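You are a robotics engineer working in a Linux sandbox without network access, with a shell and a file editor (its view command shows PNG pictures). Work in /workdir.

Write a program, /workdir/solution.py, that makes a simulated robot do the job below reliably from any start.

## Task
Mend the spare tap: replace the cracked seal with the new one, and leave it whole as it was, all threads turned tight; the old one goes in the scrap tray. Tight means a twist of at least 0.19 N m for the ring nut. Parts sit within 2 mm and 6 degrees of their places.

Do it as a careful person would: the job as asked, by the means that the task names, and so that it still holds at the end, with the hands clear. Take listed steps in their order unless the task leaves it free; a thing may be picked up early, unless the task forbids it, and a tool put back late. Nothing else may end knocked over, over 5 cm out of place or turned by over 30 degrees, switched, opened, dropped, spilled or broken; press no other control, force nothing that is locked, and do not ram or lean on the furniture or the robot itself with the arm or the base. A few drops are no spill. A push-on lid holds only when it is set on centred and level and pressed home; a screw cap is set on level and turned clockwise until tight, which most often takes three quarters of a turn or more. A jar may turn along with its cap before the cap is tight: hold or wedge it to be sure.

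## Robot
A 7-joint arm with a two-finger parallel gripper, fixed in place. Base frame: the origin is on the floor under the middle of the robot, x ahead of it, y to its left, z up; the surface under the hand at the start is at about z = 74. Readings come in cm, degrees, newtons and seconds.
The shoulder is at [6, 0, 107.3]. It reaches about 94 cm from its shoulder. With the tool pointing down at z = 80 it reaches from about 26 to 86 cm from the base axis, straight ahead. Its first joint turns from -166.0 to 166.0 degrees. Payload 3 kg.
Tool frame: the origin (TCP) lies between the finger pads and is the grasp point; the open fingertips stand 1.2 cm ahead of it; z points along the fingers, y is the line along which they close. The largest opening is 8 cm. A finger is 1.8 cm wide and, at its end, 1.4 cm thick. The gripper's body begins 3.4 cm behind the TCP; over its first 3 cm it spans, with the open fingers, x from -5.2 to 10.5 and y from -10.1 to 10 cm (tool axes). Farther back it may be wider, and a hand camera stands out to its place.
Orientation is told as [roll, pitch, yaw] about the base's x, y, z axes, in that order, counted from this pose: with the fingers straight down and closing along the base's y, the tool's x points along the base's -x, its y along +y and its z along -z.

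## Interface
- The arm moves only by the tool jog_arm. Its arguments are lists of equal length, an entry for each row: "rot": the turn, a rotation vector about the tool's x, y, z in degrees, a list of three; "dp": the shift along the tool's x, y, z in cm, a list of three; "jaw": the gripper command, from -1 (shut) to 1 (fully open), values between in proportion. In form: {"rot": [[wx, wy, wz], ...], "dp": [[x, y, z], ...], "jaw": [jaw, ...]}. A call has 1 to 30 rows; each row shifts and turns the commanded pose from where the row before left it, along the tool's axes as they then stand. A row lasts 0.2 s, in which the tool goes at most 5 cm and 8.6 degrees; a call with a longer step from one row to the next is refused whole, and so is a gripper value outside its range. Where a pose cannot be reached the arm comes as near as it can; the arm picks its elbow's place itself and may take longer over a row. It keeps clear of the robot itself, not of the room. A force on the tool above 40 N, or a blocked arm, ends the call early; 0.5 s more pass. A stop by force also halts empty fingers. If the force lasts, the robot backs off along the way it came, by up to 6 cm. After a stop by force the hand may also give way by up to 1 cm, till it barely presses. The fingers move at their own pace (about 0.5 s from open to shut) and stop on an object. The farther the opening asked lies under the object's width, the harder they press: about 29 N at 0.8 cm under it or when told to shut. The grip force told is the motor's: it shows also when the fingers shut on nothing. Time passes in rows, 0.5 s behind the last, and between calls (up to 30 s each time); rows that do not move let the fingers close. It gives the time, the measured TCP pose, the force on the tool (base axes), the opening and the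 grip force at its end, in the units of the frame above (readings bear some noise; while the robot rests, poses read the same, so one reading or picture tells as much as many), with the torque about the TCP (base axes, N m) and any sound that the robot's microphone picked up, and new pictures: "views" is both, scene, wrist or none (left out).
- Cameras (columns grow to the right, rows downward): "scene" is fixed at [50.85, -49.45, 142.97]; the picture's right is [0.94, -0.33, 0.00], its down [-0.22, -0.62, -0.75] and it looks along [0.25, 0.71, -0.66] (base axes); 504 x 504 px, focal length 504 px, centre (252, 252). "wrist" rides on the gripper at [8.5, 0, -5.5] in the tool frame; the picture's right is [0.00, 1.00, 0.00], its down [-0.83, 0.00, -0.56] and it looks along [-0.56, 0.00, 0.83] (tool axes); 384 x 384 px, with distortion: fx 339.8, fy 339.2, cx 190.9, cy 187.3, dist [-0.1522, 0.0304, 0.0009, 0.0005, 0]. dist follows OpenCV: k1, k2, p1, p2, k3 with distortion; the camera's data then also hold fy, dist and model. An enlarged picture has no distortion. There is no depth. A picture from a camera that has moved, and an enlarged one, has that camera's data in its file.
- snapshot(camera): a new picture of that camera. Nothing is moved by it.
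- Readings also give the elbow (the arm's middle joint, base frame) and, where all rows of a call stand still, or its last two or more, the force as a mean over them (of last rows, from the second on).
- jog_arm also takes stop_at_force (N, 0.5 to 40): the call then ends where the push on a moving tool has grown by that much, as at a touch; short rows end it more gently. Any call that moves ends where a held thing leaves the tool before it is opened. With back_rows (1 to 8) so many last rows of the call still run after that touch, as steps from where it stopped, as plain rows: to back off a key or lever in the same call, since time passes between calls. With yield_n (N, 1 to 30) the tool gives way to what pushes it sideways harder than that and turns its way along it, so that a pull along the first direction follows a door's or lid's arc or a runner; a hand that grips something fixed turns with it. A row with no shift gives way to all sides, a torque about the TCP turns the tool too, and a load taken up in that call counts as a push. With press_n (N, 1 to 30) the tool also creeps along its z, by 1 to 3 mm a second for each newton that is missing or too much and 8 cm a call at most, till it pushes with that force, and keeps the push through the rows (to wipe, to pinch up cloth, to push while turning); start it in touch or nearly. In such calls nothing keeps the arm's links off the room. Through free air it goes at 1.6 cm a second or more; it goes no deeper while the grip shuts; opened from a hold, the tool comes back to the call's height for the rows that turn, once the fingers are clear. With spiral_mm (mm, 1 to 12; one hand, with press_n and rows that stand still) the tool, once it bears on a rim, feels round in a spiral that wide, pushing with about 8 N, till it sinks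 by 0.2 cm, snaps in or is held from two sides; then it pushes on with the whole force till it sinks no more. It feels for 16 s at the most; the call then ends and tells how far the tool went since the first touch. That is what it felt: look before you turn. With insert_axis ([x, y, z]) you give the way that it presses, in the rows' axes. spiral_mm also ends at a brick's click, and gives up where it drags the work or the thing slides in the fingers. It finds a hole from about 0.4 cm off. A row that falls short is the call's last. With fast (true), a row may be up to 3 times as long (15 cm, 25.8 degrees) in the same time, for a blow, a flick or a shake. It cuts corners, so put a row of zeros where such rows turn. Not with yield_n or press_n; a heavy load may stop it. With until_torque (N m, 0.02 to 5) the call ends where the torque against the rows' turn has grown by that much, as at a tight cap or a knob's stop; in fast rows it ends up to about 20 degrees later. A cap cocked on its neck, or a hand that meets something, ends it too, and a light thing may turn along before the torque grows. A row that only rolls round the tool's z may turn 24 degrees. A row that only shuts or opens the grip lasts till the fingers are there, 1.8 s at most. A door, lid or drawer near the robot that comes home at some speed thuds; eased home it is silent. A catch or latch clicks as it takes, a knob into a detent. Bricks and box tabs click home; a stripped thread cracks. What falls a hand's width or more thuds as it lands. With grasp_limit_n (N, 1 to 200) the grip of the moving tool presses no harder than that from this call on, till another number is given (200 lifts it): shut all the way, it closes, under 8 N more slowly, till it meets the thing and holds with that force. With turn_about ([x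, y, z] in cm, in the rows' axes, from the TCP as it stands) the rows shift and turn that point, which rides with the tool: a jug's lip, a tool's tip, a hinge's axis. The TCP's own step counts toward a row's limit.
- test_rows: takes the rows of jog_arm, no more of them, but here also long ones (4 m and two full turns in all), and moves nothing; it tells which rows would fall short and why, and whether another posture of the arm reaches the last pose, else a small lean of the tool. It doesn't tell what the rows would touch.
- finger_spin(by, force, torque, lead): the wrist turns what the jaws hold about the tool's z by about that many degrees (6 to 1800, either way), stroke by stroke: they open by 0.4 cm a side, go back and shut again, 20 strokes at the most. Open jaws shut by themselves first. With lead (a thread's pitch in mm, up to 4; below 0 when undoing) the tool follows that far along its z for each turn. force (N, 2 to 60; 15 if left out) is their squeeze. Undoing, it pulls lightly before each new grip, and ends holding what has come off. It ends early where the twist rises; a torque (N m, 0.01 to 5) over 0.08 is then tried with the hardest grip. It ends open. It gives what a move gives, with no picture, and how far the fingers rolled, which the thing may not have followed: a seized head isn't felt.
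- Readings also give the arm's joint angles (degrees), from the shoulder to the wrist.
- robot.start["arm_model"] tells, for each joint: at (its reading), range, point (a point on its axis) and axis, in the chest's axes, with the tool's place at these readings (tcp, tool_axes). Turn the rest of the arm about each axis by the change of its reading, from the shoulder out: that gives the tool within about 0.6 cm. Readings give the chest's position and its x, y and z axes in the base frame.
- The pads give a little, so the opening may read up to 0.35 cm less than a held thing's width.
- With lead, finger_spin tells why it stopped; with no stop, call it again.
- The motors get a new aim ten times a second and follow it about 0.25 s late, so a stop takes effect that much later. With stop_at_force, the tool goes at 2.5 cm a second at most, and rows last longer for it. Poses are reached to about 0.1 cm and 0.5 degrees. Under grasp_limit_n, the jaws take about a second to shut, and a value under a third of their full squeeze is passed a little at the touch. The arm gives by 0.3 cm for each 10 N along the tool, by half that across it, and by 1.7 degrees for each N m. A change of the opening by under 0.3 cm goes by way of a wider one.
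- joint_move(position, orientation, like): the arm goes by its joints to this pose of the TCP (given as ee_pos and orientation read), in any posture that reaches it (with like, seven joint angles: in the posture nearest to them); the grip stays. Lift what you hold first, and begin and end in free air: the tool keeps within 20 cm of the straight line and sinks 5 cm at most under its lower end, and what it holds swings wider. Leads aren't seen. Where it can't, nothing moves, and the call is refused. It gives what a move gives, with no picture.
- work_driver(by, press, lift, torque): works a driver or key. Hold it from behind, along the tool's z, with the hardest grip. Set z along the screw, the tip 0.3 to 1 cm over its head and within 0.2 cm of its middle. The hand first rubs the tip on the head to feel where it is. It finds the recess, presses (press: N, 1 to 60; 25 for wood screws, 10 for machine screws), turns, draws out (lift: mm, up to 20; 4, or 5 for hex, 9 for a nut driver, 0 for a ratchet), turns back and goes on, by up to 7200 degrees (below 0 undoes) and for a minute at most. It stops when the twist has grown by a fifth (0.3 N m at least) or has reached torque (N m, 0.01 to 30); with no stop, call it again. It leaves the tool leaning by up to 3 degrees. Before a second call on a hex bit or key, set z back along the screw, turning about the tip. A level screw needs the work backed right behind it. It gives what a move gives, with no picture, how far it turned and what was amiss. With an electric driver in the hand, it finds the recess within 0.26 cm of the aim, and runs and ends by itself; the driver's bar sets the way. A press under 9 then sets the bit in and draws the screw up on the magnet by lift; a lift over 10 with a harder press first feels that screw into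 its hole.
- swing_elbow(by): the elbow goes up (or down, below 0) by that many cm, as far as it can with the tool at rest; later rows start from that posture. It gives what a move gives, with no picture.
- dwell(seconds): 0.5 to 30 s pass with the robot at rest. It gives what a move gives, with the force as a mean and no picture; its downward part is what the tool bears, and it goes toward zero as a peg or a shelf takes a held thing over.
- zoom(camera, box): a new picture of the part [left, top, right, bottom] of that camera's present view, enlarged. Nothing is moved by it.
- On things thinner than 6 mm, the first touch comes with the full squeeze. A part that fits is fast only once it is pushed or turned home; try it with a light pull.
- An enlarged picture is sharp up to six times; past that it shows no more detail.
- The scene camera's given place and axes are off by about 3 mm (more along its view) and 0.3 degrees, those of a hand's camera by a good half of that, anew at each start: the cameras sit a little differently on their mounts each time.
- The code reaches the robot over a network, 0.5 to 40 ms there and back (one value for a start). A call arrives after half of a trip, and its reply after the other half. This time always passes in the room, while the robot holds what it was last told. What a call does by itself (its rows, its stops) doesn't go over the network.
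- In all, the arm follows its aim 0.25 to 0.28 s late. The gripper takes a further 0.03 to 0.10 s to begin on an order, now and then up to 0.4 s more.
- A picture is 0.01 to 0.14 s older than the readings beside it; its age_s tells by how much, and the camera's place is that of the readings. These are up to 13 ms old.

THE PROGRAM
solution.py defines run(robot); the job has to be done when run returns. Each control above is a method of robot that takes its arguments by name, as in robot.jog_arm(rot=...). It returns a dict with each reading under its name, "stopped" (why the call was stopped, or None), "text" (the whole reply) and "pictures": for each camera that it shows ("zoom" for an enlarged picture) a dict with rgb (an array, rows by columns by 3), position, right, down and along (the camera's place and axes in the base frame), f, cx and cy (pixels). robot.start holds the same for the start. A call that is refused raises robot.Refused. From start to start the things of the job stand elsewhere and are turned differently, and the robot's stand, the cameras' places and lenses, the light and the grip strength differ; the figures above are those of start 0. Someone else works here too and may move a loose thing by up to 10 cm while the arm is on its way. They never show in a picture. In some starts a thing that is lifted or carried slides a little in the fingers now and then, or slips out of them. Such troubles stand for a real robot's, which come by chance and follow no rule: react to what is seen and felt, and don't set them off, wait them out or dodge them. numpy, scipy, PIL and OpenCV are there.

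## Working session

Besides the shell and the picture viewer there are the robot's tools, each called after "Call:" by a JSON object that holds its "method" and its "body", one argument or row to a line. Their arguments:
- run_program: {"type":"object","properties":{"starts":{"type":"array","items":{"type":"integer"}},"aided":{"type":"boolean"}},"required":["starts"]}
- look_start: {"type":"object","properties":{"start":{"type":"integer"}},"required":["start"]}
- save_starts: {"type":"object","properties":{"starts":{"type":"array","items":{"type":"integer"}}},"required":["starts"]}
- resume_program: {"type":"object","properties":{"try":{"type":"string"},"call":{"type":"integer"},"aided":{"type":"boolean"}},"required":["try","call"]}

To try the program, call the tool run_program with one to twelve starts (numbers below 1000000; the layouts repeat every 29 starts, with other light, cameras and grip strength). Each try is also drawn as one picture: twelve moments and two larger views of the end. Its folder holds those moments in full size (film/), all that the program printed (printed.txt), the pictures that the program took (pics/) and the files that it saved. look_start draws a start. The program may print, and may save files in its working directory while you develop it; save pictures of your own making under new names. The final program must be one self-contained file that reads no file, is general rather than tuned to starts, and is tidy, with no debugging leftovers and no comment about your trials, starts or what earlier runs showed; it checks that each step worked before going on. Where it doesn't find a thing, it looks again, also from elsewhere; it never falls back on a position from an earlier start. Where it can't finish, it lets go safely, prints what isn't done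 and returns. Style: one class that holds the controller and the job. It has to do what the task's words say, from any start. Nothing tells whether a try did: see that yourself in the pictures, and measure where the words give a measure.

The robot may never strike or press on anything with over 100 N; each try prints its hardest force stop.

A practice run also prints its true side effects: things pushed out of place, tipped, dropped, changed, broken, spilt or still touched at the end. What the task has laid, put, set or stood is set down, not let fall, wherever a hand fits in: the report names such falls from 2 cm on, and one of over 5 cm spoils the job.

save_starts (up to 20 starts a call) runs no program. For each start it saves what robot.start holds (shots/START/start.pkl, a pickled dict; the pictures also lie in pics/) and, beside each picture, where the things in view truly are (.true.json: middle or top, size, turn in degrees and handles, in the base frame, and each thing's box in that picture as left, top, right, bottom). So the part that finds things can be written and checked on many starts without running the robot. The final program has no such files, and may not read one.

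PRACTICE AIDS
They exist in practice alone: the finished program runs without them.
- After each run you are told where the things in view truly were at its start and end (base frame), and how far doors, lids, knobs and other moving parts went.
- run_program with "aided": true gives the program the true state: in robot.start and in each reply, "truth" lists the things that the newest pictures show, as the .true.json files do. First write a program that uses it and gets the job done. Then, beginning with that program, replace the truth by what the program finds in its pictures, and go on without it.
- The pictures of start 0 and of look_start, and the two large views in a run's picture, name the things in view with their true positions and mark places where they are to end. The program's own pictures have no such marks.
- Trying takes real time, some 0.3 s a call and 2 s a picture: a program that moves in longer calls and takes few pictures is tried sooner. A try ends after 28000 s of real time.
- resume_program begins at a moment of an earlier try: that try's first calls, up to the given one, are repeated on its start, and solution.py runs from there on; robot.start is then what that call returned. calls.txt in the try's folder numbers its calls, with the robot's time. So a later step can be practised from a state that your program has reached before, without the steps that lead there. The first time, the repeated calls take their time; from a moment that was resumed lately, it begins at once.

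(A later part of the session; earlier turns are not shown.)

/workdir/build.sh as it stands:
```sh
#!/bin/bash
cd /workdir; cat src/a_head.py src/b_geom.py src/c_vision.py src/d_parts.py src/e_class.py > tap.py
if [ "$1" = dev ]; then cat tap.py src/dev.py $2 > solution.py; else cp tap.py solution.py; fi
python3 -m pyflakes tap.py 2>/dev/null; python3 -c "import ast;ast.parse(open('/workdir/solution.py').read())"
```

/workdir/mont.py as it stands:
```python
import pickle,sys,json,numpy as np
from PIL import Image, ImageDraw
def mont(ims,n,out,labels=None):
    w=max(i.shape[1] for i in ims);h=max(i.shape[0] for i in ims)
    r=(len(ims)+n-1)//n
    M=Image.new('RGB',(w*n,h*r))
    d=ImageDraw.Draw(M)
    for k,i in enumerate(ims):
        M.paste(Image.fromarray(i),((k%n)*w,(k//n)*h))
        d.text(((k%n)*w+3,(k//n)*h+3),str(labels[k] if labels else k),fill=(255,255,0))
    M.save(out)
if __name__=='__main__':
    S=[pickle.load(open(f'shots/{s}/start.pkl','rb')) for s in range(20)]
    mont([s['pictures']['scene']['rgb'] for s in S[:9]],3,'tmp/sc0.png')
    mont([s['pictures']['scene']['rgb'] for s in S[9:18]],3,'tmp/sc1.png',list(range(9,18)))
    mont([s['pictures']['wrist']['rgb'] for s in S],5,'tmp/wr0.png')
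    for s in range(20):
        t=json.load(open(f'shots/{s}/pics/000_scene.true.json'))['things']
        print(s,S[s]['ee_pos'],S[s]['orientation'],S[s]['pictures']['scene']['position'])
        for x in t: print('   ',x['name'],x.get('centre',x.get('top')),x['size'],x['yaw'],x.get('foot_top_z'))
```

Call:
{"method": "run_program", "body": {
  "starts": [1000,1001,1002,1003,1004,1005,1006,1007,1008,1009,1010,1011]
}}

```text
start 1000: the program ran to its end; ended at 824 s after 466 calls; force stops 0; side effects: none; picture: runs/044_start1000/film.png
truly, at the start (base frame, cm): tap body middle [59.8, 30.8, 82.2], turned -48.0 degrees; new seal middle [49.1, 10.1, 74.5], turned 102.0 degrees; tap spout middle [55.1, 26.7, 82.7], turned -48.0 degrees; glide ring middle [59.7, 30.8, 85.0], turned -48.0 degrees; cover ring middle [59.8, 30.8, 87.9], turned -48.0 degrees; tap lever middle [57.7, 28.9, 90.0], turned -48.0 degrees; ring nut middle [59.8, 30.8, 86.4], turned -48.0 degrees; cracked seal middle [59.7, 30.8, 79.0], turned -48.0 degrees; scrap top [62.5, 1.7, 74.4], turned -72.0 degrees
truly, at the end (base frame, cm): tap body middle [59.8, 30.8, 82.2], turned -48.0 degrees; new seal middle [59.8, 30.8, 79.0], turned -18.0 degrees; tap spout middle [55.2, 26.6, 82.6], turned -48.0 degrees; glide ring middle [59.7, 30.7, 85.1], turned -49.0 degrees; cover ring middle [59.8, 48.7, 74.7], turned -68.0 degrees; tap lever middle [47.7, 45.0, 75.4], turned -48.0 degrees; ring nut middle [50.4, -2.0, 74.8], turned -176.0 degrees; cracked seal middle [61.9, 2.2, 74.9], turned -58.0 degrees; scrap top [62.5, 1.7, 74.4], turned -72.0 degrees
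Trying to put back the nut: the hand met something on its way down to the nut
Trying to put back the nut: the nut is not to be seen
Trying to put back the nut: the nut is not to be seen
Trying to put back the nut: the nut is not to be seen
Not done: put back the nut; put back the cover; put back the lever

start 1001: the program ran to its end; ended at 603 s after 376 calls; force stops 0; side effects: none; picture: runs/044_start1001/film.png
truly, at the start (base frame, cm): tap body middle [56.5, 54.7, 82.2], turned -56.0 degrees; new seal middle [52.5, 30.8, 74.5], turned 140.0 degrees; tap spout middle [51.4, 51.2, 82.7], turned -56.0 degrees; glide ring middle [56.4, 54.6, 85.0], turned -56.0 degrees; cover ring middle [56.5, 54.7, 87.9], turned -56.0 degrees; tap lever middle [54.2, 53.1, 90.0], turned -56.0 degrees; ring nut middle [56.5, 54.7, 86.4], turned -56.0 degrees; cracked seal middle [56.5, 54.7, 79.0], turned -56.0 degrees; scrap top [64.7, 36.2, 74.4], turned -89.0 degrees; pump collar middle [41.0, 8.0, 75.4], turned -90.0 degrees; soap bottle middle [50.0, 11.0, 79.4], turned -90.0 degrees
truly, at the end (base frame, cm): tap body middle [56.5, 54.7, 82.2], turned -56.0 degrees; new seal middle [56.5, 54.7, 79.0], turned 147.0 degrees; tap spout middle [51.4, 51.2, 82.7], turned -56.0 degrees; glide ring middle [56.6, 54.7, 85.0], turned -56.0 degrees; cover ring middle [56.4, 54.7, 87.9], turned -55.0 degrees; tap lever middle [54.2, 53.1, 90.0], turned -56.0 degrees; ring nut middle [56.5, 54.7, 86.4], turned -113.0 degrees; cracked seal middle [63.9, 36.3, 74.9], turned -70.0 degrees; scrap top [64.7, 36.2, 74.4], turned -89.0 degrees; scrap tray middle [64.7, 36.2, 75.2], turned -89.0 degrees; leaflet middle [90.4, 50.8, 87.3], turned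 -88.0 degrees
The tap is whole again with its new seal, and the old seal lies in the tray.

start 1002: the program ran to its end; ended at 621 s after 394 calls; force stops 0; side effects: none; picture: runs/044_start1002/film.png
truly, at the start (base frame, cm): tap body middle [62.5, 17.0, 82.2], turned -140.0 degrees; new seal middle [56.8, 1.8, 74.5], turned 100.0 degrees; tap spout middle [58.5, 21.8, 82.7], turned -140.0 degrees; glide ring middle [62.4, 17.1, 85.0], turned -140.0 degrees; cover ring middle [62.5, 17.0, 87.9], turned -140.0 degrees; tap lever middle [60.7, 19.2, 90.0], turned -140.0 degrees; ring nut middle [62.5, 17.0, 86.4], turned -140.0 degrees; cracked seal middle [62.5, 17.0, 79.0], turned -140.0 degrees; scrap top [67.8, -9.9, 74.4], turned -90.0 degrees; scrap tray middle [67.8, -9.9, 75.2], turned -90.0 degrees; soap bottle middle [60.0, -29.0, 79.4], turned -90.0 degrees
truly, at the end (base frame, cm): tap body middle [62.5, 17.0, 82.2], turned -140.0 degrees; new seal middle [62.5, 17.0, 79.0], turned -34.0 degrees; tap spout middle [58.6, 21.8, 82.7], turned -141.0 degrees; glide ring middle [62.5, 16.9, 85.0], turned -142.0 degrees; cover ring middle [62.5, 17.1, 87.9], turned -141.0 degrees; tap lever middle [60.7, 19.2, 90.0], turned -140.0 degrees; ring nut middle [62.5, 17.0, 86.4], turned -172.0 degrees; cracked seal middle [67.3, -9.3, 74.9], turned -154.0 degrees; scrap top [67.8, -9.9, 74.4], turned -90.0 degrees; leaflet middle [93.0, 18.6, 87.3], turned -106.0 degrees; scrap tray middle [67.8, -9.9, 75.2], turned -90.0 degrees
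The tap is whole again with its new seal, and the old seal lies in the tray.

start 1003: the program ran to its end; ended at 627 s after 390 calls; force stops 0; side effects: none; picture: runs/044_start1003/film.png
truly, at the start (base frame, cm): tap body middle [76.2, 13.5, 82.2], turned -76.0 degrees; new seal middle [54.6, 12.1, 74.5], turned 113.0 degrees; tap spout middle [70.2, 12.0, 82.7], turned -76.0 degrees; glide ring middle [76.1, 13.5, 85.0], turned -76.0 degrees; cover ring middle [76.2, 13.5, 87.9], turned -76.0 degrees; tap lever middle [73.5, 12.8, 90.0], turned -76.0 degrees; ring nut middle [76.2, 13.5, 86.4], turned -76.0 degrees; cracked seal middle [76.2, 13.5, 79.0], turned -76.0 degrees; scrap top [70.8, -8.0, 74.4], turned -74.0 degrees; pump collar middle [56.0, -32.0, 75.4], turned -90.0 degrees; soap bottle middle [65.0, -29.0, 79.4], turned -90.0 degrees; pump head middle [56.1, -41.5, 75.1], turned -90.0 degrees; neck seal middle [64.0, -40.0, 74.4], turned -90.0 degrees
truly, at the end (base frame, cm): tap body middle [76.2, 13.5, 82.2], turned -76.0 degrees; new seal middle [76.2, 13.5, 79.0], turned 134.0 degrees; tap spout middle [70.2, 12.0, 82.7], turned -76.0 degrees; glide ring middle [76.2, 13.5, 85.0], turned -77.0 degrees; cover ring middle [76.1, 13.5, 87.9], turned -76.0 degrees; tap lever middle [73.5, 12.8, 90.0], turned -76.0 degrees; ring nut middle [76.2, 13.5, 86.4], turned -130.0 degrees; cracked seal middle [69.0, -7.9, 74.9], turned -98.0 degrees; scrap top [70.2, -8.4, 74.4], turned -74.0 degrees; leaflet middle [100.0, 14.6, 87.3], turned -94.0 degrees; scrap tray middle [70.2, -8.4, 75.2], turned -74.0 degrees
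The tap is whole again with its new seal, and the old seal lies in the tray.

start 1004: the program ran to its end; ended at 751 s after 457 calls; force stops 0; side effects: none; picture: runs/044_start1004/film.png
truly, at the start (base frame, cm): tap body middle [68.8, 23.8, 82.2], turned -146.0 degrees; new seal middle [62.0, 9.4, 74.5], turned -102.0 degrees; tap spout middle [65.3, 29.0, 82.7], turned -146.0 degrees; glide ring middle [68.7, 23.9, 85.0], turned -146.0 degrees; cover ring middle [68.8, 23.8, 87.9], turned -146.0 degrees; tap lever middle [67.2, 26.1, 90.0], turned -146.0 degrees; ring nut middle [68.8, 23.8, 86.4], turned -146.0 degrees; cracked seal middle [68.8, 23.8, 79.0], turned -146.0 degrees; scrap top [77.6, 3.9, 74.4], turned -102.0 degrees
truly, at the end (base frame, cm): tap body middle [68.8, 23.8, 82.2], turned -146.0 degrees; new seal middle [68.8, 23.8, 79.0], turned 166.0 degrees; tap spout middle [65.3, 28.9, 82.7], turned -146.0 degrees; glide ring middle [68.8, 23.7, 85.0], turned -147.0 degrees; cover ring middle [68.8, 23.8, 87.9], turned -146.0 degrees; tap lever middle [67.3, 26.1, 90.0], turned -146.0 degrees; ring nut middle [68.8, 23.8, 86.4], turned 99.0 degrees; cracked seal middle [77.0, 4.2, 74.9], turned -147.0 degrees; scrap top [77.7, 3.9, 74.4], turned -102.0 degrees; scrap tray middle [77.7, 3.9, 75.2], turned -102.0 degrees; leaflet middle [101.2, 11.4, 87.3], turned -77.0 degrees
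Trying to put back the lever: the lever left the fingers
The tap is whole again with its new seal, and the old seal lies in the tray.

start 1005: the program ran to its end; ended at 607 s after 394 calls; force stops 0; side effects: none; picture: runs/044_start1005/film.png
truly, at the start (base frame, cm): tap body middle [72.3, 11.6, 82.2], turned -101.0 degrees; new seal middle [57.8, -0.6, 74.5], turned -98.0 degrees; tap spout middle [66.2, 12.8, 82.7], turned -101.0 degrees; glide ring middle [72.3, 11.6, 85.0], turned -101.0 degrees; cover ring middle [72.3, 11.6, 87.9], turned -101.0 degrees; tap lever middle [69.6, 12.1, 90.0], turned -101.0 degrees; ring nut middle [72.3, 11.6, 86.4], turned -101.0 degrees; cracked seal middle [72.3, 11.6, 79.0], turned -101.0 degrees; scrap top [54.6, 11.6, 74.4], turned 173.0 degrees; scrap tray middle [54.6, 11.6, 75.2], turned 173.0 degrees; soap bottle middle [60.0, -29.0, 79.4], turned -90.0 degrees
truly, at the end (base frame, cm): tap body middle [72.3, 11.6, 82.2], turned -101.0 degrees; new seal middle [72.4, 11.5, 79.0], turned 141.0 degrees; tap spout middle [66.3, 12.9, 82.7], turned -103.0 degrees; glide ring middle [72.4, 11.5, 85.0], turned -103.0 degrees; cover ring middle [72.4, 11.5, 87.9], turned -101.0 degrees; tap lever middle [69.6, 12.1, 90.0], turned -101.0 degrees; ring nut middle [72.3, 11.6, 86.4], turned -135.0 degrees; cracked seal middle [53.9, 12.2, 74.9], turned -83.0 degrees; scrap top [54.7, 11.6, 74.4], turned 173.0 degrees; leaflet middle [96.4, 7.4, 87.3], turned -90.0 degrees; scrap tray middle [54.7, 11.6, 75.2], turned 173.0 degrees
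The tap is whole again with its new seal, and the old seal lies in the tray.

start 1006: the program ran to its end; ended at 646 s after 418 calls; force stops 0; side effects: none; picture: runs/044_start1006/film.png
truly, at the start (base frame, cm): tap body middle [65.6, 18.9, 82.2], turned -86.0 degrees; new seal middle [59.5, -15.7, 74.5], turned -16.0 degrees; tap spout middle [59.4, 18.5, 82.7], turned -86.0 degrees; glide ring middle [65.5, 18.9, 85.0], turned -86.0 degrees; cover ring middle [65.6, 18.9, 87.9], turned -86.0 degrees; tap lever middle [62.8, 18.7, 90.0], turned -86.0 degrees; ring nut middle [65.6, 18.9, 86.4], turned -86.0 degrees; cracked seal middle [65.6, 18.9, 79.0], turned -86.0 degrees; scrap top [66.3, -2.0, 74.4], turned 84.0 degrees
truly, at the end (base frame, cm): tap body middle [65.6, 18.9, 82.2], turned -86.0 degrees; new seal middle [65.6, 18.9, 79.0], turned 13.0 degrees; tap spout middle [59.5, 18.5, 82.7], turned -87.0 degrees; glide ring middle [65.7, 18.8, 85.0], turned -88.0 degrees; cover ring middle [65.7, 18.9, 87.9], turned -87.0 degrees; tap lever middle [62.8, 18.7, 90.0], turned -86.0 degrees; ring nut middle [65.6, 18.9, 86.4], turned -118.0 degrees; cracked seal middle [65.9, -1.7, 74.9], turned -93.0 degrees; scrap top [66.3, -2.0, 74.4], turned 84.0 degrees; scrap tray middle [66.3, -2.0, 75.2], turned 84.0 degrees; leaflet middle [94.7, 16.5, 87.3], turned -88.0 degrees
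The tap is whole again with its new seal, and the old seal lies in the tray.

start 1007: the program ran to its end; ended at 422 s after 195 calls; force stops 0; side effects: mt lever on the floor; picture: runs/044_start1007/film.png
truly, at the start (base frame, cm): tap body middle [77.6, -2.5, 82.2], turned -89.0 degrees; new seal middle [65.7, 7.3, 74.5], turned 8.0 degrees; tap spout middle [71.4, -2.6, 82.7], turned -89.0 degrees; glide ring middle [77.6, -2.5, 85.0], turned -89.0 degrees; cover ring middle [77.6, -2.5, 87.9], turned -89.0 degrees; tap lever middle [74.9, -2.5, 90.0], turned -89.0 degrees; ring nut middle [77.6, -2.5, 86.4], turned -89.0 degrees; cracked seal middle [77.6, -2.5, 79.0], turned -89.0 degrees; scrap top [63.1, -27.4, 74.4], turned 135.0 degrees; pump collar middle [56.0, -47.0, 75.4], turned -90.0 degrees; soap bottle middle [65.0, -44.0, 79.4], turned -90.0 degrees; scrap tray middle [63.1, -27.4, 75.2], turned 135.0 degrees
truly, at the end (base frame, cm): tap body middle [77.6, -2.5, 82.2], turned -89.0 degrees; new seal middle [65.7, 7.3, 74.5], turned 8.0 degrees; tap spout middle [71.4, -2.6, 82.7], turned -89.0 degrees; glide ring middle [77.6, -2.5, 85.0], turned -89.0 degrees; cover ring middle [77.6, -2.5, 87.9], turned -89.0 degrees; tap lever middle [46.3, 42.9, 1.5], turned 75.0 degrees; ring nut middle [77.6, -2.5, 86.4], turned -89.0 degrees; cracked seal middle [77.6, -2.5, 79.0], turned -89.0 degrees; scrap top [63.1, -27.4, 74.4], turned 135.0 degrees; scrap tray middle [63.1, -27.4, 75.2], turned 135.0 degrees; soap bottle middle [65.0, -44.0, 79.4], turned -90.0 degrees; pump spring middle [73.0, -50.3, 76.7], turned -90.0 degrees; pump piston middle [79.0, -50.3, 77.5], turned -90.0 degrees; sponge fin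 middle [72.2, -55.5, 79.9], turned -90.0 degrees; parts rack middle [76.0, -53.0, 77.0], turned -90.0 degrees
Trying to take off the lever: the lever left the fingers
Trying to take off the lever: the lever is not to be seen
Trying to take off the lever: the lever is not to be seen
Trying to take off the lever: the lever is not to be seen
Not done: take off the lever; take off the cover; take off the nut; take off the spout; put the old seal in the tray; fit the new seal; put back the spout; put back the nut; put back the cover; put back the lever

start 1008: the program ran to its end; ended at 630 s after 399 calls; force stops 0; side effects: none; picture: runs/044_start1008/film.png
truly, at the start (base frame, cm): tap body middle [69.6, 19.3, 82.2], turned -89.0 degrees; new seal middle [57.7, -12.9, 74.5], turned -78.0 degrees; tap spout middle [63.4, 19.3, 82.7], turned -89.0 degrees; glide ring middle [69.5, 19.3, 85.0], turned -89.0 degrees; cover ring middle [69.6, 19.3, 87.9], turned -89.0 degrees; tap lever middle [66.8, 19.3, 90.0], turned -89.0 degrees; ring nut middle [69.6, 19.3, 86.4], turned -89.0 degrees; cracked seal middle [69.6, 19.3, 79.0], turned -89.0 degrees; scrap top [67.6, -0.7, 74.4], turned -5.0 degrees
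truly, at the end (base frame, cm): tap body middle [69.6, 19.3, 82.2], turned -89.0 degrees; new seal middle [69.6, 19.3, 79.0], turned -147.0 degrees; tap spout middle [63.5, 19.3, 82.7], turned -90.0 degrees; glide ring middle [69.6, 19.3, 85.0], turned -90.0 degrees; cover ring middle [69.6, 19.3, 87.9], turned -85.0 degrees; tap lever middle [66.8, 19.3, 90.0], turned -89.0 degrees; ring nut middle [69.6, 19.3, 86.4], turned -107.0 degrees; cracked seal middle [67.2, -0.3, 74.9], turned -94.0 degrees; scrap top [67.6, -0.7, 74.4], turned -5.0 degrees; leaflet middle [94.6, 14.4, 87.3], turned -88.0 degrees; scrap tray middle [67.6, -0.7, 75.2], turned -5.0 degrees
The tap is whole again with its new seal, and the old seal lies in the tray.

start 1009: the program ran to its end; ended at 705 s after 451 calls; force stops 0; side effects: none; picture: runs/044_start1009/film.png
truly, at the start (base frame, cm): tap body middle [38.8, 57.0, 82.2], turned -63.0 degrees; new seal middle [56.6, 32.9, 74.5], turned 91.0 degrees; tap spout middle [33.3, 54.1, 82.7], turned -63.0 degrees; glide ring middle [38.7, 57.0, 85.0], turned -63.0 degrees; cover ring middle [38.8, 57.0, 87.9], turned -63.0 degrees; tap lever middle [36.3, 55.7, 90.0], turned -63.0 degrees; ring nut middle [38.8, 57.0, 86.4], turned -63.0 degrees; cracked seal middle [38.8, 57.0, 79.0], turned -63.0 degrees; scrap top [60.2, 51.1, 74.4], turned -62.0 degrees; pump collar middle [62.2, 17.0, 75.4], turned -45.0 degrees; soap bottle middle [66.5, 25.5, 79.4], turned -45.0 degrees
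truly, at the end (base frame, cm): tap body middle [38.8, 57.0, 82.2], turned -63.0 degrees; new seal middle [38.8, 57.0, 79.0], turned 130.0 degrees; tap spout middle [33.3, 54.2, 82.7], turned -64.0 degrees; glide ring middle [38.9, 57.0, 85.0], turned -64.0 degrees; cover ring middle [38.8, 57.0, 87.9], turned -57.0 degrees; tap lever middle [36.3, 55.7, 90.0], turned -63.0 degrees; ring nut middle [38.8, 57.0, 86.4], turned 180.0 degrees; cracked seal middle [59.6, 50.8, 74.9], turned -48.0 degrees; scrap top [60.2, 51.0, 74.4], turned -62.0 degrees; scrap tray middle [60.2, 51.0, 75.2], turned -62.0 degrees; leaflet middle [66.3, 75.5, 87.3], turned -48.0 degrees
Trying to fit the new seal: the fingers shut to 0.1 cm instead of on the new seal
Trying to put back the cover: the cover left the fingers
The tap is whole again with its new seal, and the old seal lies in the tray.

start 1010: the program ran to its end; ended at 672 s after 437 calls; force stops 0; side effects: none; picture: runs/044_start1010/film.png
truly, at the start (base frame, cm): tap body middle [63.4, 22.2, 82.2], turned -174.0 degrees; new seal middle [59.0, -11.7, 74.5], turned -4.0 degrees; tap spout middle [62.7, 28.4, 82.7], turned -174.0 degrees; glide ring middle [63.4, 22.3, 85.0], turned -174.0 degrees; cover ring middle [63.4, 22.2, 87.9], turned -174.0 degrees; tap lever middle [63.1, 25.0, 90.0], turned -174.0 degrees; ring nut middle [63.4, 22.2, 86.4], turned -174.0 degrees; cracked seal middle [63.4, 22.2, 79.0], turned -174.0 degrees; scrap top [70.2, 0.1, 74.4], turned -97.0 degrees
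truly, at the end (base frame, cm): tap body middle [63.4, 22.2, 82.2], turned -174.0 degrees; new seal middle [63.4, 22.2, 79.0], turned 31.0 degrees; tap spout middle [62.8, 28.3, 82.7], turned -175.0 degrees; glide ring middle [63.3, 22.1, 85.0], turned -174.0 degrees; cover ring middle [63.3, 22.2, 87.9], turned -170.0 degrees; tap lever middle [63.1, 25.0, 90.0], turned -174.0 degrees; ring nut middle [63.4, 22.2, 86.4], turned 85.0 degrees; cracked seal middle [69.6, 0.9, 74.9], turned 168.0 degrees; scrap top [70.2, 0.1, 74.4], turned -97.0 degrees; scrap tray middle [70.2, 0.1, 75.2], turned -97.0 degrees; leaflet middle [99.7, 9.6, 87.3], turned -90.0 degrees
Trying to fit the new seal: the hand met something on its way down to the new seal
The tap is whole again with its new seal, and the old seal lies in the tray.

start 1011: the program ran to its end; ended at 604 s after 374 calls; force stops 0; side effects: none; picture: runs/044_start1011/film.png
truly, at the start (base frame, cm): tap body middle [79.6, 28.3, 82.2], turned -100.0 degrees; new seal middle [65.2, -1.9, 74.5], turned -138.0 degrees; tap spout middle [73.5, 29.4, 82.7], turned -100.0 degrees; glide ring middle [79.5, 28.3, 85.0], turned -100.0 degrees; cover ring middle [79.6, 28.3, 87.9], turned -100.0 degrees; tap lever middle [76.8, 28.8, 90.0], turned -100.0 degrees; ring nut middle [79.6, 28.3, 86.4], turned -100.0 degrees; cracked seal middle [79.6, 28.3, 79.0], turned -100.0 degrees; scrap top [56.8, 18.6, 74.4], turned -177.0 degrees
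truly, at the end (base frame, cm): tap body middle [79.6, 28.3, 82.2], turned -100.0 degrees; new seal middle [79.6, 28.3, 79.0], turned -119.0 degrees; tap spout middle [73.5, 29.3, 82.7], turned -100.0 degrees; glide ring middle [79.6, 28.3, 85.0], turned -98.0 degrees; cover ring middle [79.6, 28.3, 87.9], turned -101.0 degrees; tap lever middle [76.8, 28.8, 90.0], turned -100.0 degrees; ring nut middle [79.6, 28.3, 86.4], turned -143.0 degrees; cracked seal middle [56.2, 18.9, 74.9], turned -104.0 degrees; scrap top [56.8, 18.6, 74.4], turned -177.0 degrees; leaflet middle [101.5, 20.2, 87.3], turned -97.0 degrees; scrap tray middle [56.8, 18.6, 75.2], turned -177.0 degrees
The tap is whole again with its new seal, and the old seal lies in the tray.
```

View /workdir/runs/044_start1000/film.png

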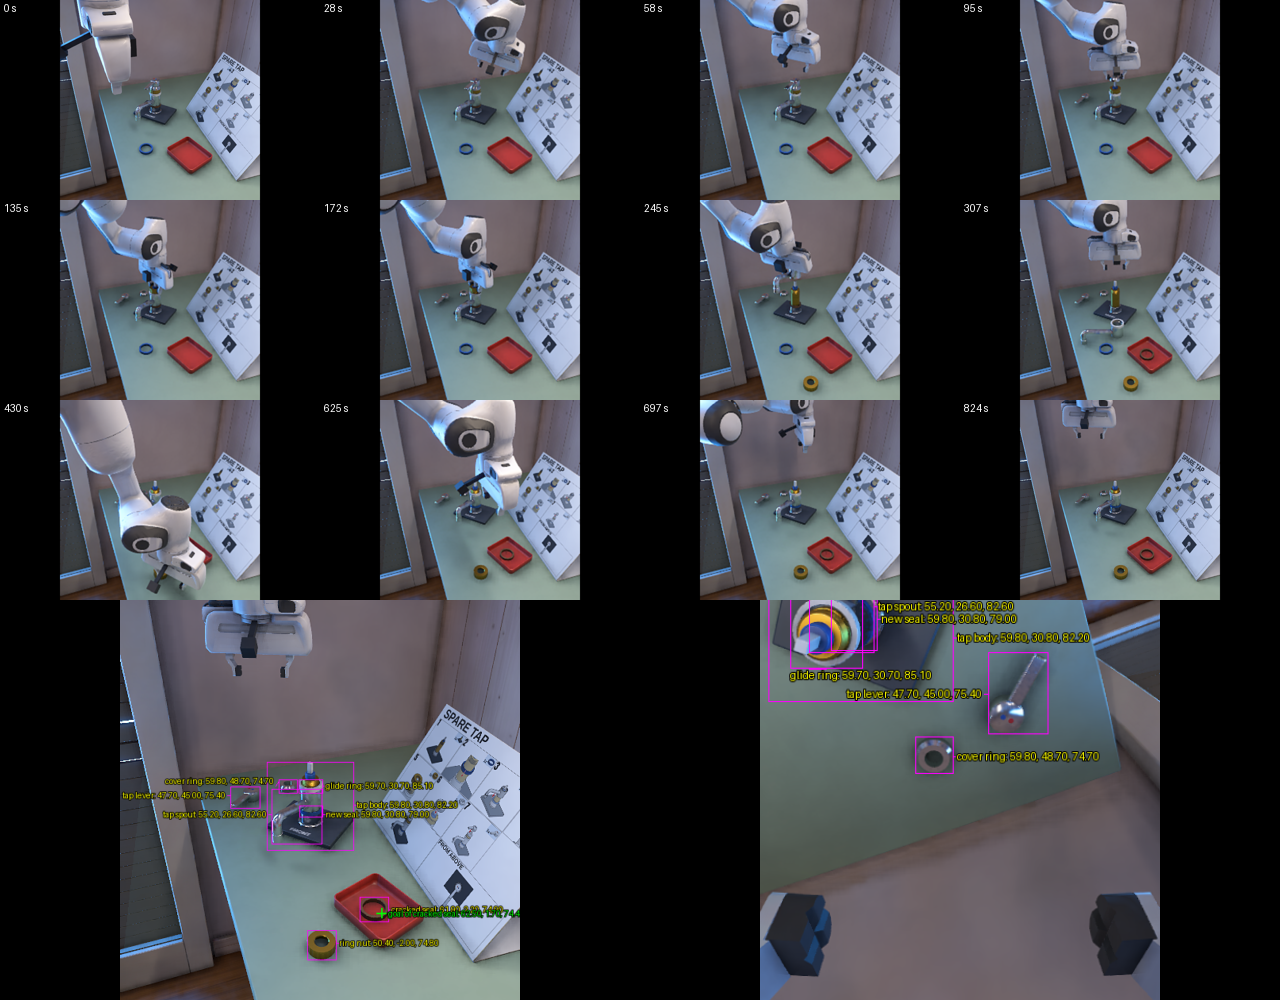

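View /workdir/runs/044_start1007/film.png

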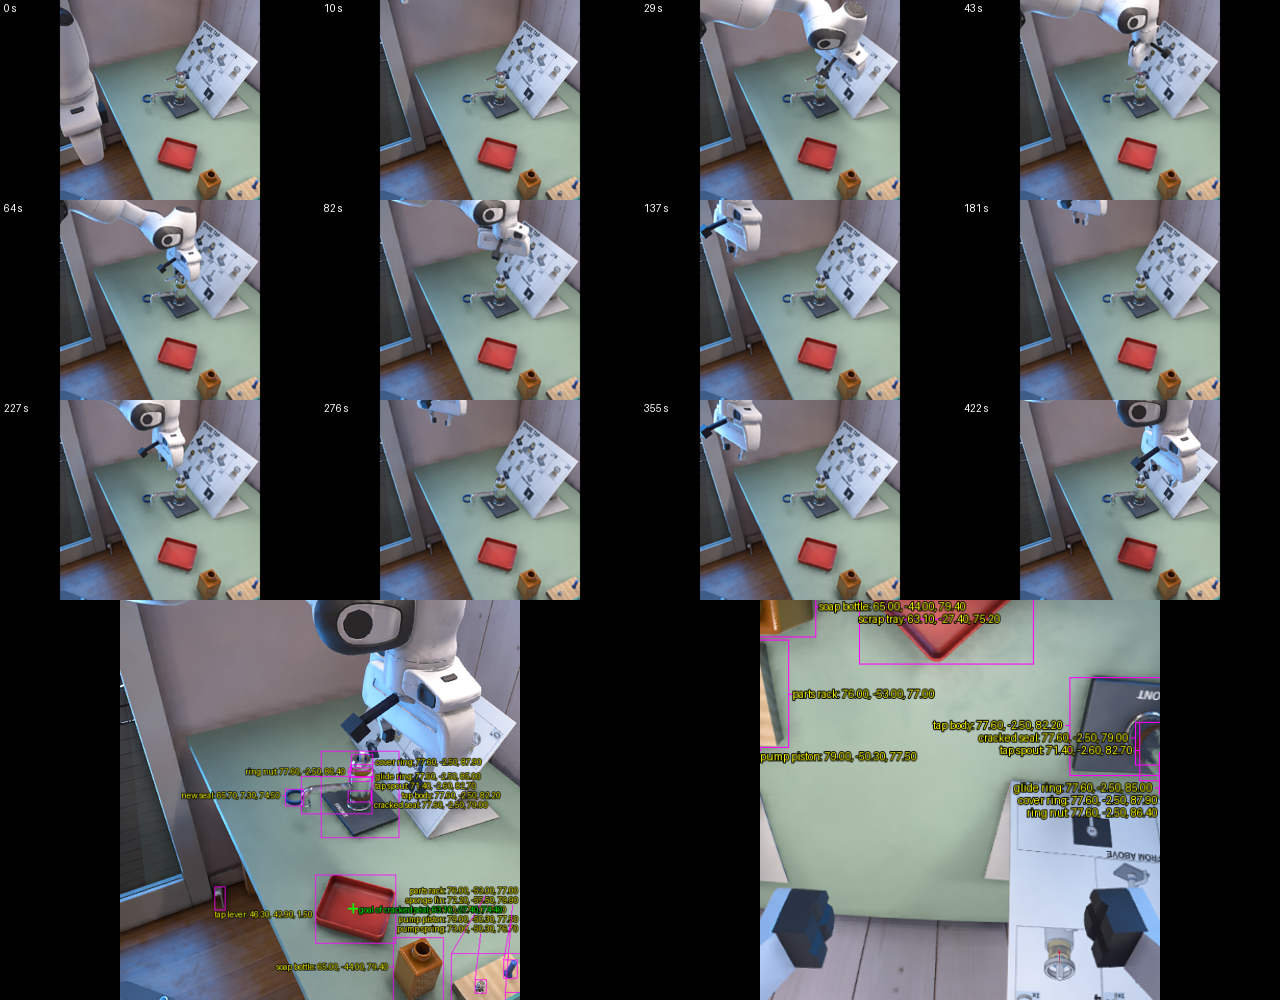

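```bash
cd /workdir && ls runs/044_start1000 runs/044_start1000/pics | head -150 | tr '\n' ' '; echo; sed -n 1,75p runs/044_start1007/calls.txt | cut -c1-220
```

```text
runs/044_start1000: calls.txt film film.png pics printed.txt solution.py  runs/044_start1000/pics: 000_scene.json 000_scene.png 000_wrist.json 000_wrist.png 001_wrist.json 001_wrist.png 002_scene.json 002_scene.png 003_wrist.json 003_wrist.png 006_wrist.json 006_wrist.png 010_wrist.json 010_wrist.png 013_wrist.json 013_wrist.png 014_scene.json 014_scene.png 017_zoom.json 017_zoom.png 018_wrist.json 018_wrist.png 021_zoom.json 021_zoom.png 024_zoom.json 024_zoom.png 026_zoom.json 026_zoom.png 029_zoom.json 029_zoom.png 031_zoom.json 031_zoom.png 034_zoom.json 034_zoom.png 036_zoom.json 036_zoom.png 039_zoom.json 039_zoom.png 040_wrist.json 040_wrist.png 045_wrist.json 045_wrist.png 046_zoom.json 046_zoom.png 062_wrist.json 062_wrist.png 068_zoom.json 068_zoom.png 073_wrist.json 073_wrist.png 074_zoom.json 074_zoom.png 087_zoom.json 087_zoom.png 093_zoom.json 093_zoom.png 098_wrist.json 098_wrist.png 099_zoom.json 099_zoom.png 153_zoom.json 153_zoom.png 158_zoom.json 158_zoom.png 163_wrist.json 163_wrist.png 164_zoom.json 164_zoom.png 165_wrist.json 165_wrist.png 179_wrist.json 179_wrist.png 184_zoom.json 184_zoom.png 189_wrist.json 189_wrist.png 190_zoom.json 190_zoom.png 191_zoom.json 191_zoom.png 207_wrist.json 207_wrist.png 208_zoom.json 208_zoom.png 214_zoom.json 214_zoom.png 219_wrist.json 219_wrist.png 220_zoom.json 220_zoom.png 225_zoom.json 225_zoom.png 234_zoom.json 234_zoom.png 260_wrist.json 260_wrist.png 261_zoom.json 261_zoom.png 262_zoom.json 262_zoom.png 267_zoom.json 267_zoom.png 275_wrist.json 275_wrist.png 291_wrist.json 291_wrist.png 292_zoom.json 292_zoom.png 293_wrist.json 293_wrist.png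 298_zoom.json 298_zoom.png 308_wrist.json 308_wrist.png 309_zoom.json 309_zoom.png 314_zoom.json 314_zoom.png 318_wrist.json 318_wrist.png 322_zoom.json 322_zoom.png 325_zoom.json 325_zoom.png 328_zoom.json 328_zoom.png 331_zoom.json 331_zoom.png 335_zoom.json 335_zoom.png 338_zoom.json 338_zoom.png 341_zoom.json 341_zoom.png 344_zoom.json 344_zoom.png 348_zoom.json 348_zoom.png 351_zoom.json 351_zoom.png 354_wrist.json 
1 0.0 s snapshot
2 0.1 s snapshot
3 0.1 s snapshot
4 3.3 s joint_move
5 4.5 s jog_arm
6 4.5 s snapshot
7 6.2 s joint_move
8 7.3 s jog_arm
9 7.3 s snapshot
10 8.8 s joint_move
11 10.0 s jog_arm
12 10.0 s snapshot
13 10.1 s snapshot
14 14.1 s joint_move
15 15.2 s jog_arm
16 15.2 s zoom
17 15.9 s snapshot
18 18.3 s jog_arm
19 18.3 s zoom
20 22.0 s jog_arm
21 22.0 s zoom
22 25.2 s jog_arm
23 25.2 s zoom
24 28.9 s jog_arm
25 28.9 s zoom
26 33.1 s jog_arm
27 33.1 s zoom
28 36.8 s jog_arm
29 36.9 s zoom
30 40.7 s jog_arm
31 40.8 s zoom
32 43.5 s jog_arm
33 43.5 s zoom
34 44.0 s snapshot
35 51.6 s jog_arm
36 55.2 s joint_move
37 56.3 s jog_arm
38 56.4 s snapshot
39 56.5 s zoom
40 58.2 s jog_arm
41 59.1 s jog_arm
42 59.9 s jog_arm
43 62.2 s jog_arm
44 63.0 s jog_arm
45 63.7 s jog_arm
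46 64.5 s jog_arm
47 65.2 s jog_arm
48 66.7 s jog_arm
49 68.5 s jog_arm
50 70.6 s jog_arm
51 74.3 s jog_arm
52 75.3 s jog_arm
53 76.2 s jog_arm
54 76.9 s jog_arm
55 79.3 s joint_move
56 80.4 s jog_arm
57 80.4 s snapshot
58 80.6 s zoom
59 81.6 s jog_arm
60 83.2 s joint_move
61 84.3 s jog_arm
62 84.3 s snapshot
63 86.8 s joint_move
64 87.9 s jog_arm
65 87.9 s zoom
66 90.6 s joint_move
67 91.7 s jog_arm
68 91.8 s zoom
69 112.8 s joint_move
70 113.9 s jog_arm
71 114.0 s zoom
72 116.0 s joint_move
73 117.1 s jog_arm
74 117.1 s zoom
75 136.5 s joint_move
```

```bash
cd /workdir && ./build.sh dev
```

```text
(no output)
```

Call:
{"method": "run_program", "body": {
  "starts": [1000,1007],
  "aided": true
}}

```text
start 1000: the program ran to its end; ended at 649 s after 403 calls; force stops 0; side effects: none; picture: runs/045_start1000/film.png
truly, at the start (base frame, cm): tap body middle [59.8, 30.8, 82.2], turned -48.0 degrees; new seal middle [49.1, 10.1, 74.5], turned 102.0 degrees; tap spout middle [55.1, 26.7, 82.7], turned -48.0 degrees; glide ring middle [59.7, 30.8, 85.0], turned -48.0 degrees; cover ring middle [59.8, 30.8, 87.9], turned -48.0 degrees; tap lever middle [57.7, 28.9, 90.0], turned -48.0 degrees; ring nut middle [59.8, 30.8, 86.4], turned -48.0 degrees; cracked seal middle [59.7, 30.8, 79.0], turned -48.0 degrees; scrap top [62.5, 1.7, 74.4], turned -72.0 degrees
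truly, at the end (base frame, cm): tap body middle [59.7, 30.8, 82.2], turned -48.0 degrees; new seal middle [59.8, 30.8, 79.0], turned 12.0 degrees; tap spout middle [55.2, 26.6, 82.7], turned -48.0 degrees; glide ring middle [59.8, 30.8, 85.0], turned -48.0 degrees; cover ring middle [59.7, 30.9, 87.9], turned -48.0 degrees; tap lever middle [57.7, 28.9, 90.0], turned -48.0 degrees; ring nut middle [59.7, 30.8, 86.4], turned -63.0 degrees; cracked seal middle [62.0, 2.4, 74.9], turned -47.0 degrees; scrap top [62.5, 1.7, 74.4], turned -72.0 degrees; leaflet middle [82.7, 7.5, 87.3], turned -93.0 degrees; scrap tray middle [62.5, 1.7, 75.2], turned -72.0 degrees
Trying to put back the lever: the fingers shut to 1.6 cm instead of on the lever
The tap is whole again with its new seal, and the old seal lies in the tray.

start 1007: the program ran to its end; ended at 609 s after 378 calls; force stops 0; side effects: none; picture: runs/045_start1007/film.png
truly, at the start (base frame, cm): tap body middle [77.6, -2.5, 82.2], turned -89.0 degrees; new seal middle [65.7, 7.3, 74.5], turned 8.0 degrees; tap spout middle [71.4, -2.6, 82.7], turned -89.0 degrees; glide ring middle [77.6, -2.5, 85.0], turned -89.0 degrees; cover ring middle [77.6, -2.5, 87.9], turned -89.0 degrees; tap lever middle [74.9, -2.5, 90.0], turned -89.0 degrees; ring nut middle [77.6, -2.5, 86.4], turned -89.0 degrees; cracked seal middle [77.6, -2.5, 79.0], turned -89.0 degrees; scrap top [63.1, -27.4, 74.4], turned 135.0 degrees; pump collar middle [56.0, -47.0, 75.4], turned -90.0 degrees; soap bottle middle [65.0, -44.0, 79.4], turned -90.0 degrees; scrap tray middle [63.1, -27.4, 75.2], turned 135.0 degrees
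truly, at the end (base frame, cm): tap body middle [77.6, -2.5, 82.2], turned -89.0 degrees; new seal middle [77.6, -2.5, 79.0], turned 0.0 degrees; tap spout middle [71.5, -2.7, 82.7], turned -89.0 degrees; glide ring middle [77.7, -2.5, 85.0], turned -88.0 degrees; cover ring middle [77.7, -2.5, 87.9], turned -89.0 degrees; tap lever middle [74.9, -2.6, 90.0], turned -89.0 degrees; ring nut middle [77.6, -2.5, 86.4], turned 97.0 degrees; cracked seal middle [62.8, -26.5, 74.9], turned -96.0 degrees; scrap top [63.1, -27.4, 74.4], turned 135.0 degrees; leaflet middle [97.5, 2.2, 87.3], turned -94.0 degrees; scrap tray middle [63.1, -27.4, 75.2], turned 135.0 degrees
The tap is whole again with its new seal, and the old seal lies in the tray.
```

```bash
cd /workdir && sed -n 294,360p runs/044_start1000/calls.txt | tr '\n' ';'; echo; cat m.py; python3 m.py runs/044_start1000 4 pics/298_zoom.png pics/308_wrist.png pics/314_zoom.png pics/318_wrist.png pics/322_zoom.png pics/325_zoom.png pics/328_zoom.png pics/331_zoom.png pics/335_zoom.png pics/338_zoom.png pics/341_zoom.png pics/344_zoom.png
```

```text
294 488.1 s joint_move;295 489.2 s jog_arm;296 489.3 s zoom;297 498.9 s joint_move;298 500.1 s jog_arm;299 500.1 s zoom;300 502.2 s joint_move;301 503.3 s jog_arm;302 503.3 s zoom;303 512.8 s joint_move;304 514.0 s jog_arm;305 514.0 s zoom;306 516.6 s joint_move;307 517.7 s jog_arm;308 517.7 s zoom;309 527.1 s joint_move;310 528.2 s jog_arm;311 528.3 s snapshot;312 530.6 s joint_move;313 531.7 s jog_arm;314 531.7 s zoom;315 534.9 s joint_move;316 536.0 s jog_arm;317 536.1 s zoom;318 547.0 s joint_move;319 548.1 s jog_arm;320 548.1 s zoom;321 551.6 s joint_move;322 552.7 s jog_arm;323 552.7 s zoom;324 561.4 s joint_move;325 562.5 s jog_arm;326 562.5 s snapshot;327 564.9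 s joint_move;328 566.0 s jog_arm;329 566.1 s snapshot;330 569.2 s joint_move;331 570.4 s jog_arm;332 570.4 s zoom;333 573.1 s joint_move;334 574.2 s jog_arm;335 574.3 s zoom;336 587.6 s joint_move;337 588.8 s jog_arm;338 588.8 s snapshot;339 589.8 s jog_arm;340 590.5 s jog_arm;341 592.0 s joint_move;342 593.1 s jog_arm;343 593.1 s snapshot;344 593.3 s zoom;345 594.2 s jog_arm;346 596.4 s joint_move;347 597.5 s jog_arm;348 597.5 s snapshot;349 599.1 s joint_move;350 600.2 s jog_arm;351 600.2 s zoom;352 602.7 s joint_move;353 603.9 s jog_arm;354 603.9 s zoom;355 610.0 s joint_move;356 611.1 s jog_arm;357 611.2 s zoom;358 614.6 s joint_move;359 615.8 s jog_arm;360 615.8 s zoom;
import sys,glob,os
from mont import *
d=sorted(glob.glob('runs/*'))[-1]
a=sys.argv[1:]
if a[0].startswith('runs/'): d=a.pop(0)
n=int(a[0]);names=a[1:]
fs=[]
for x in names: fs+=sorted(glob.glob(d+'/'+x+'.png'))
mont([np.array(Image.open(f).convert('RGB')) for f in fs],n,'tmp/a.png',[os.path.basename(f) for f in fs])Traceback (most recent call last):
  File "/workdir/m.py", line 9, in <module>
    mont([np.array(Image.open(f).convert('RGB')) for f in fs],n,'tmp/a.png',[os.path.basename(f) for f in fs])
    ~~~~^^^^^^^^^^^^^^^^^^^^^^^^^^^^^^^^^^^^^^^^^^^^^^^^^^^^^^^^^^^^^^^^^^^^^^^^^^^^^^^^^^^^^^^^^^^^^^^^^^^^^^
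  File "/workdir/mont.py", line 4, in mont
    w=max(i.shape[1] for i in ims);h=max(i.shape[0] for i in ims)
ValueError: max() iterable argument is empty
```

```bash
cd /workdir && ls runs/044_start1000/pics/*.png | sed 's/.*\///' | tail -72 | tr '\n' ' '; python3 m.py runs/044_start1000 4 'pics/298_zoom' 'pics/30[89]*' 'pics/31*' 'pics/32*' 'pics/33*'
```

```text
267_zoom.png 275_wrist.png 291_wrist.png 292_zoom.png 293_wrist.png 298_zoom.png 308_wrist.png 309_zoom.png 314_zoom.png 318_wrist.png 322_zoom.png 325_zoom.png 328_zoom.png 331_zoom.png 335_zoom.png 338_zoom.png 341_zoom.png 344_zoom.png 348_zoom.png 351_zoom.png 354_wrist.png 357_zoom.png 360_zoom.png 364_zoom.png 367_zoom.png 370_wrist.png 373_wrist.png 376_zoom.png 379_zoom.png 383_wrist.png 388_wrist.png 389_zoom.png 393_wrist.png 396_zoom.png 399_zoom.png 402_zoom.png 405_zoom.png 409_zoom.png 412_zoom.png 415_zoom.png 418_zoom.png 421_wrist.png 424_zoom.png 428_zoom.png 431_wrist.png 434_wrist.png 437_zoom.png 440_zoom.png 443_zoom.png 447_zoom.png 450_wrist.png 454_wrist.png 455_zoom.png 459_wrist.png 462_zoom.png 465_zoom.png 468_zoom.png 471_zoom.png 475_zoom.png 478_zoom.png 481_zoom.png 484_zoom.png 487_wrist.png 490_zoom.png 493_zoom.png 497_wrist.png 500_wrist.png 503_zoom.png 506_zoom.png 509_zoom.png 512_zoom.png 515_wrist.png 
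```

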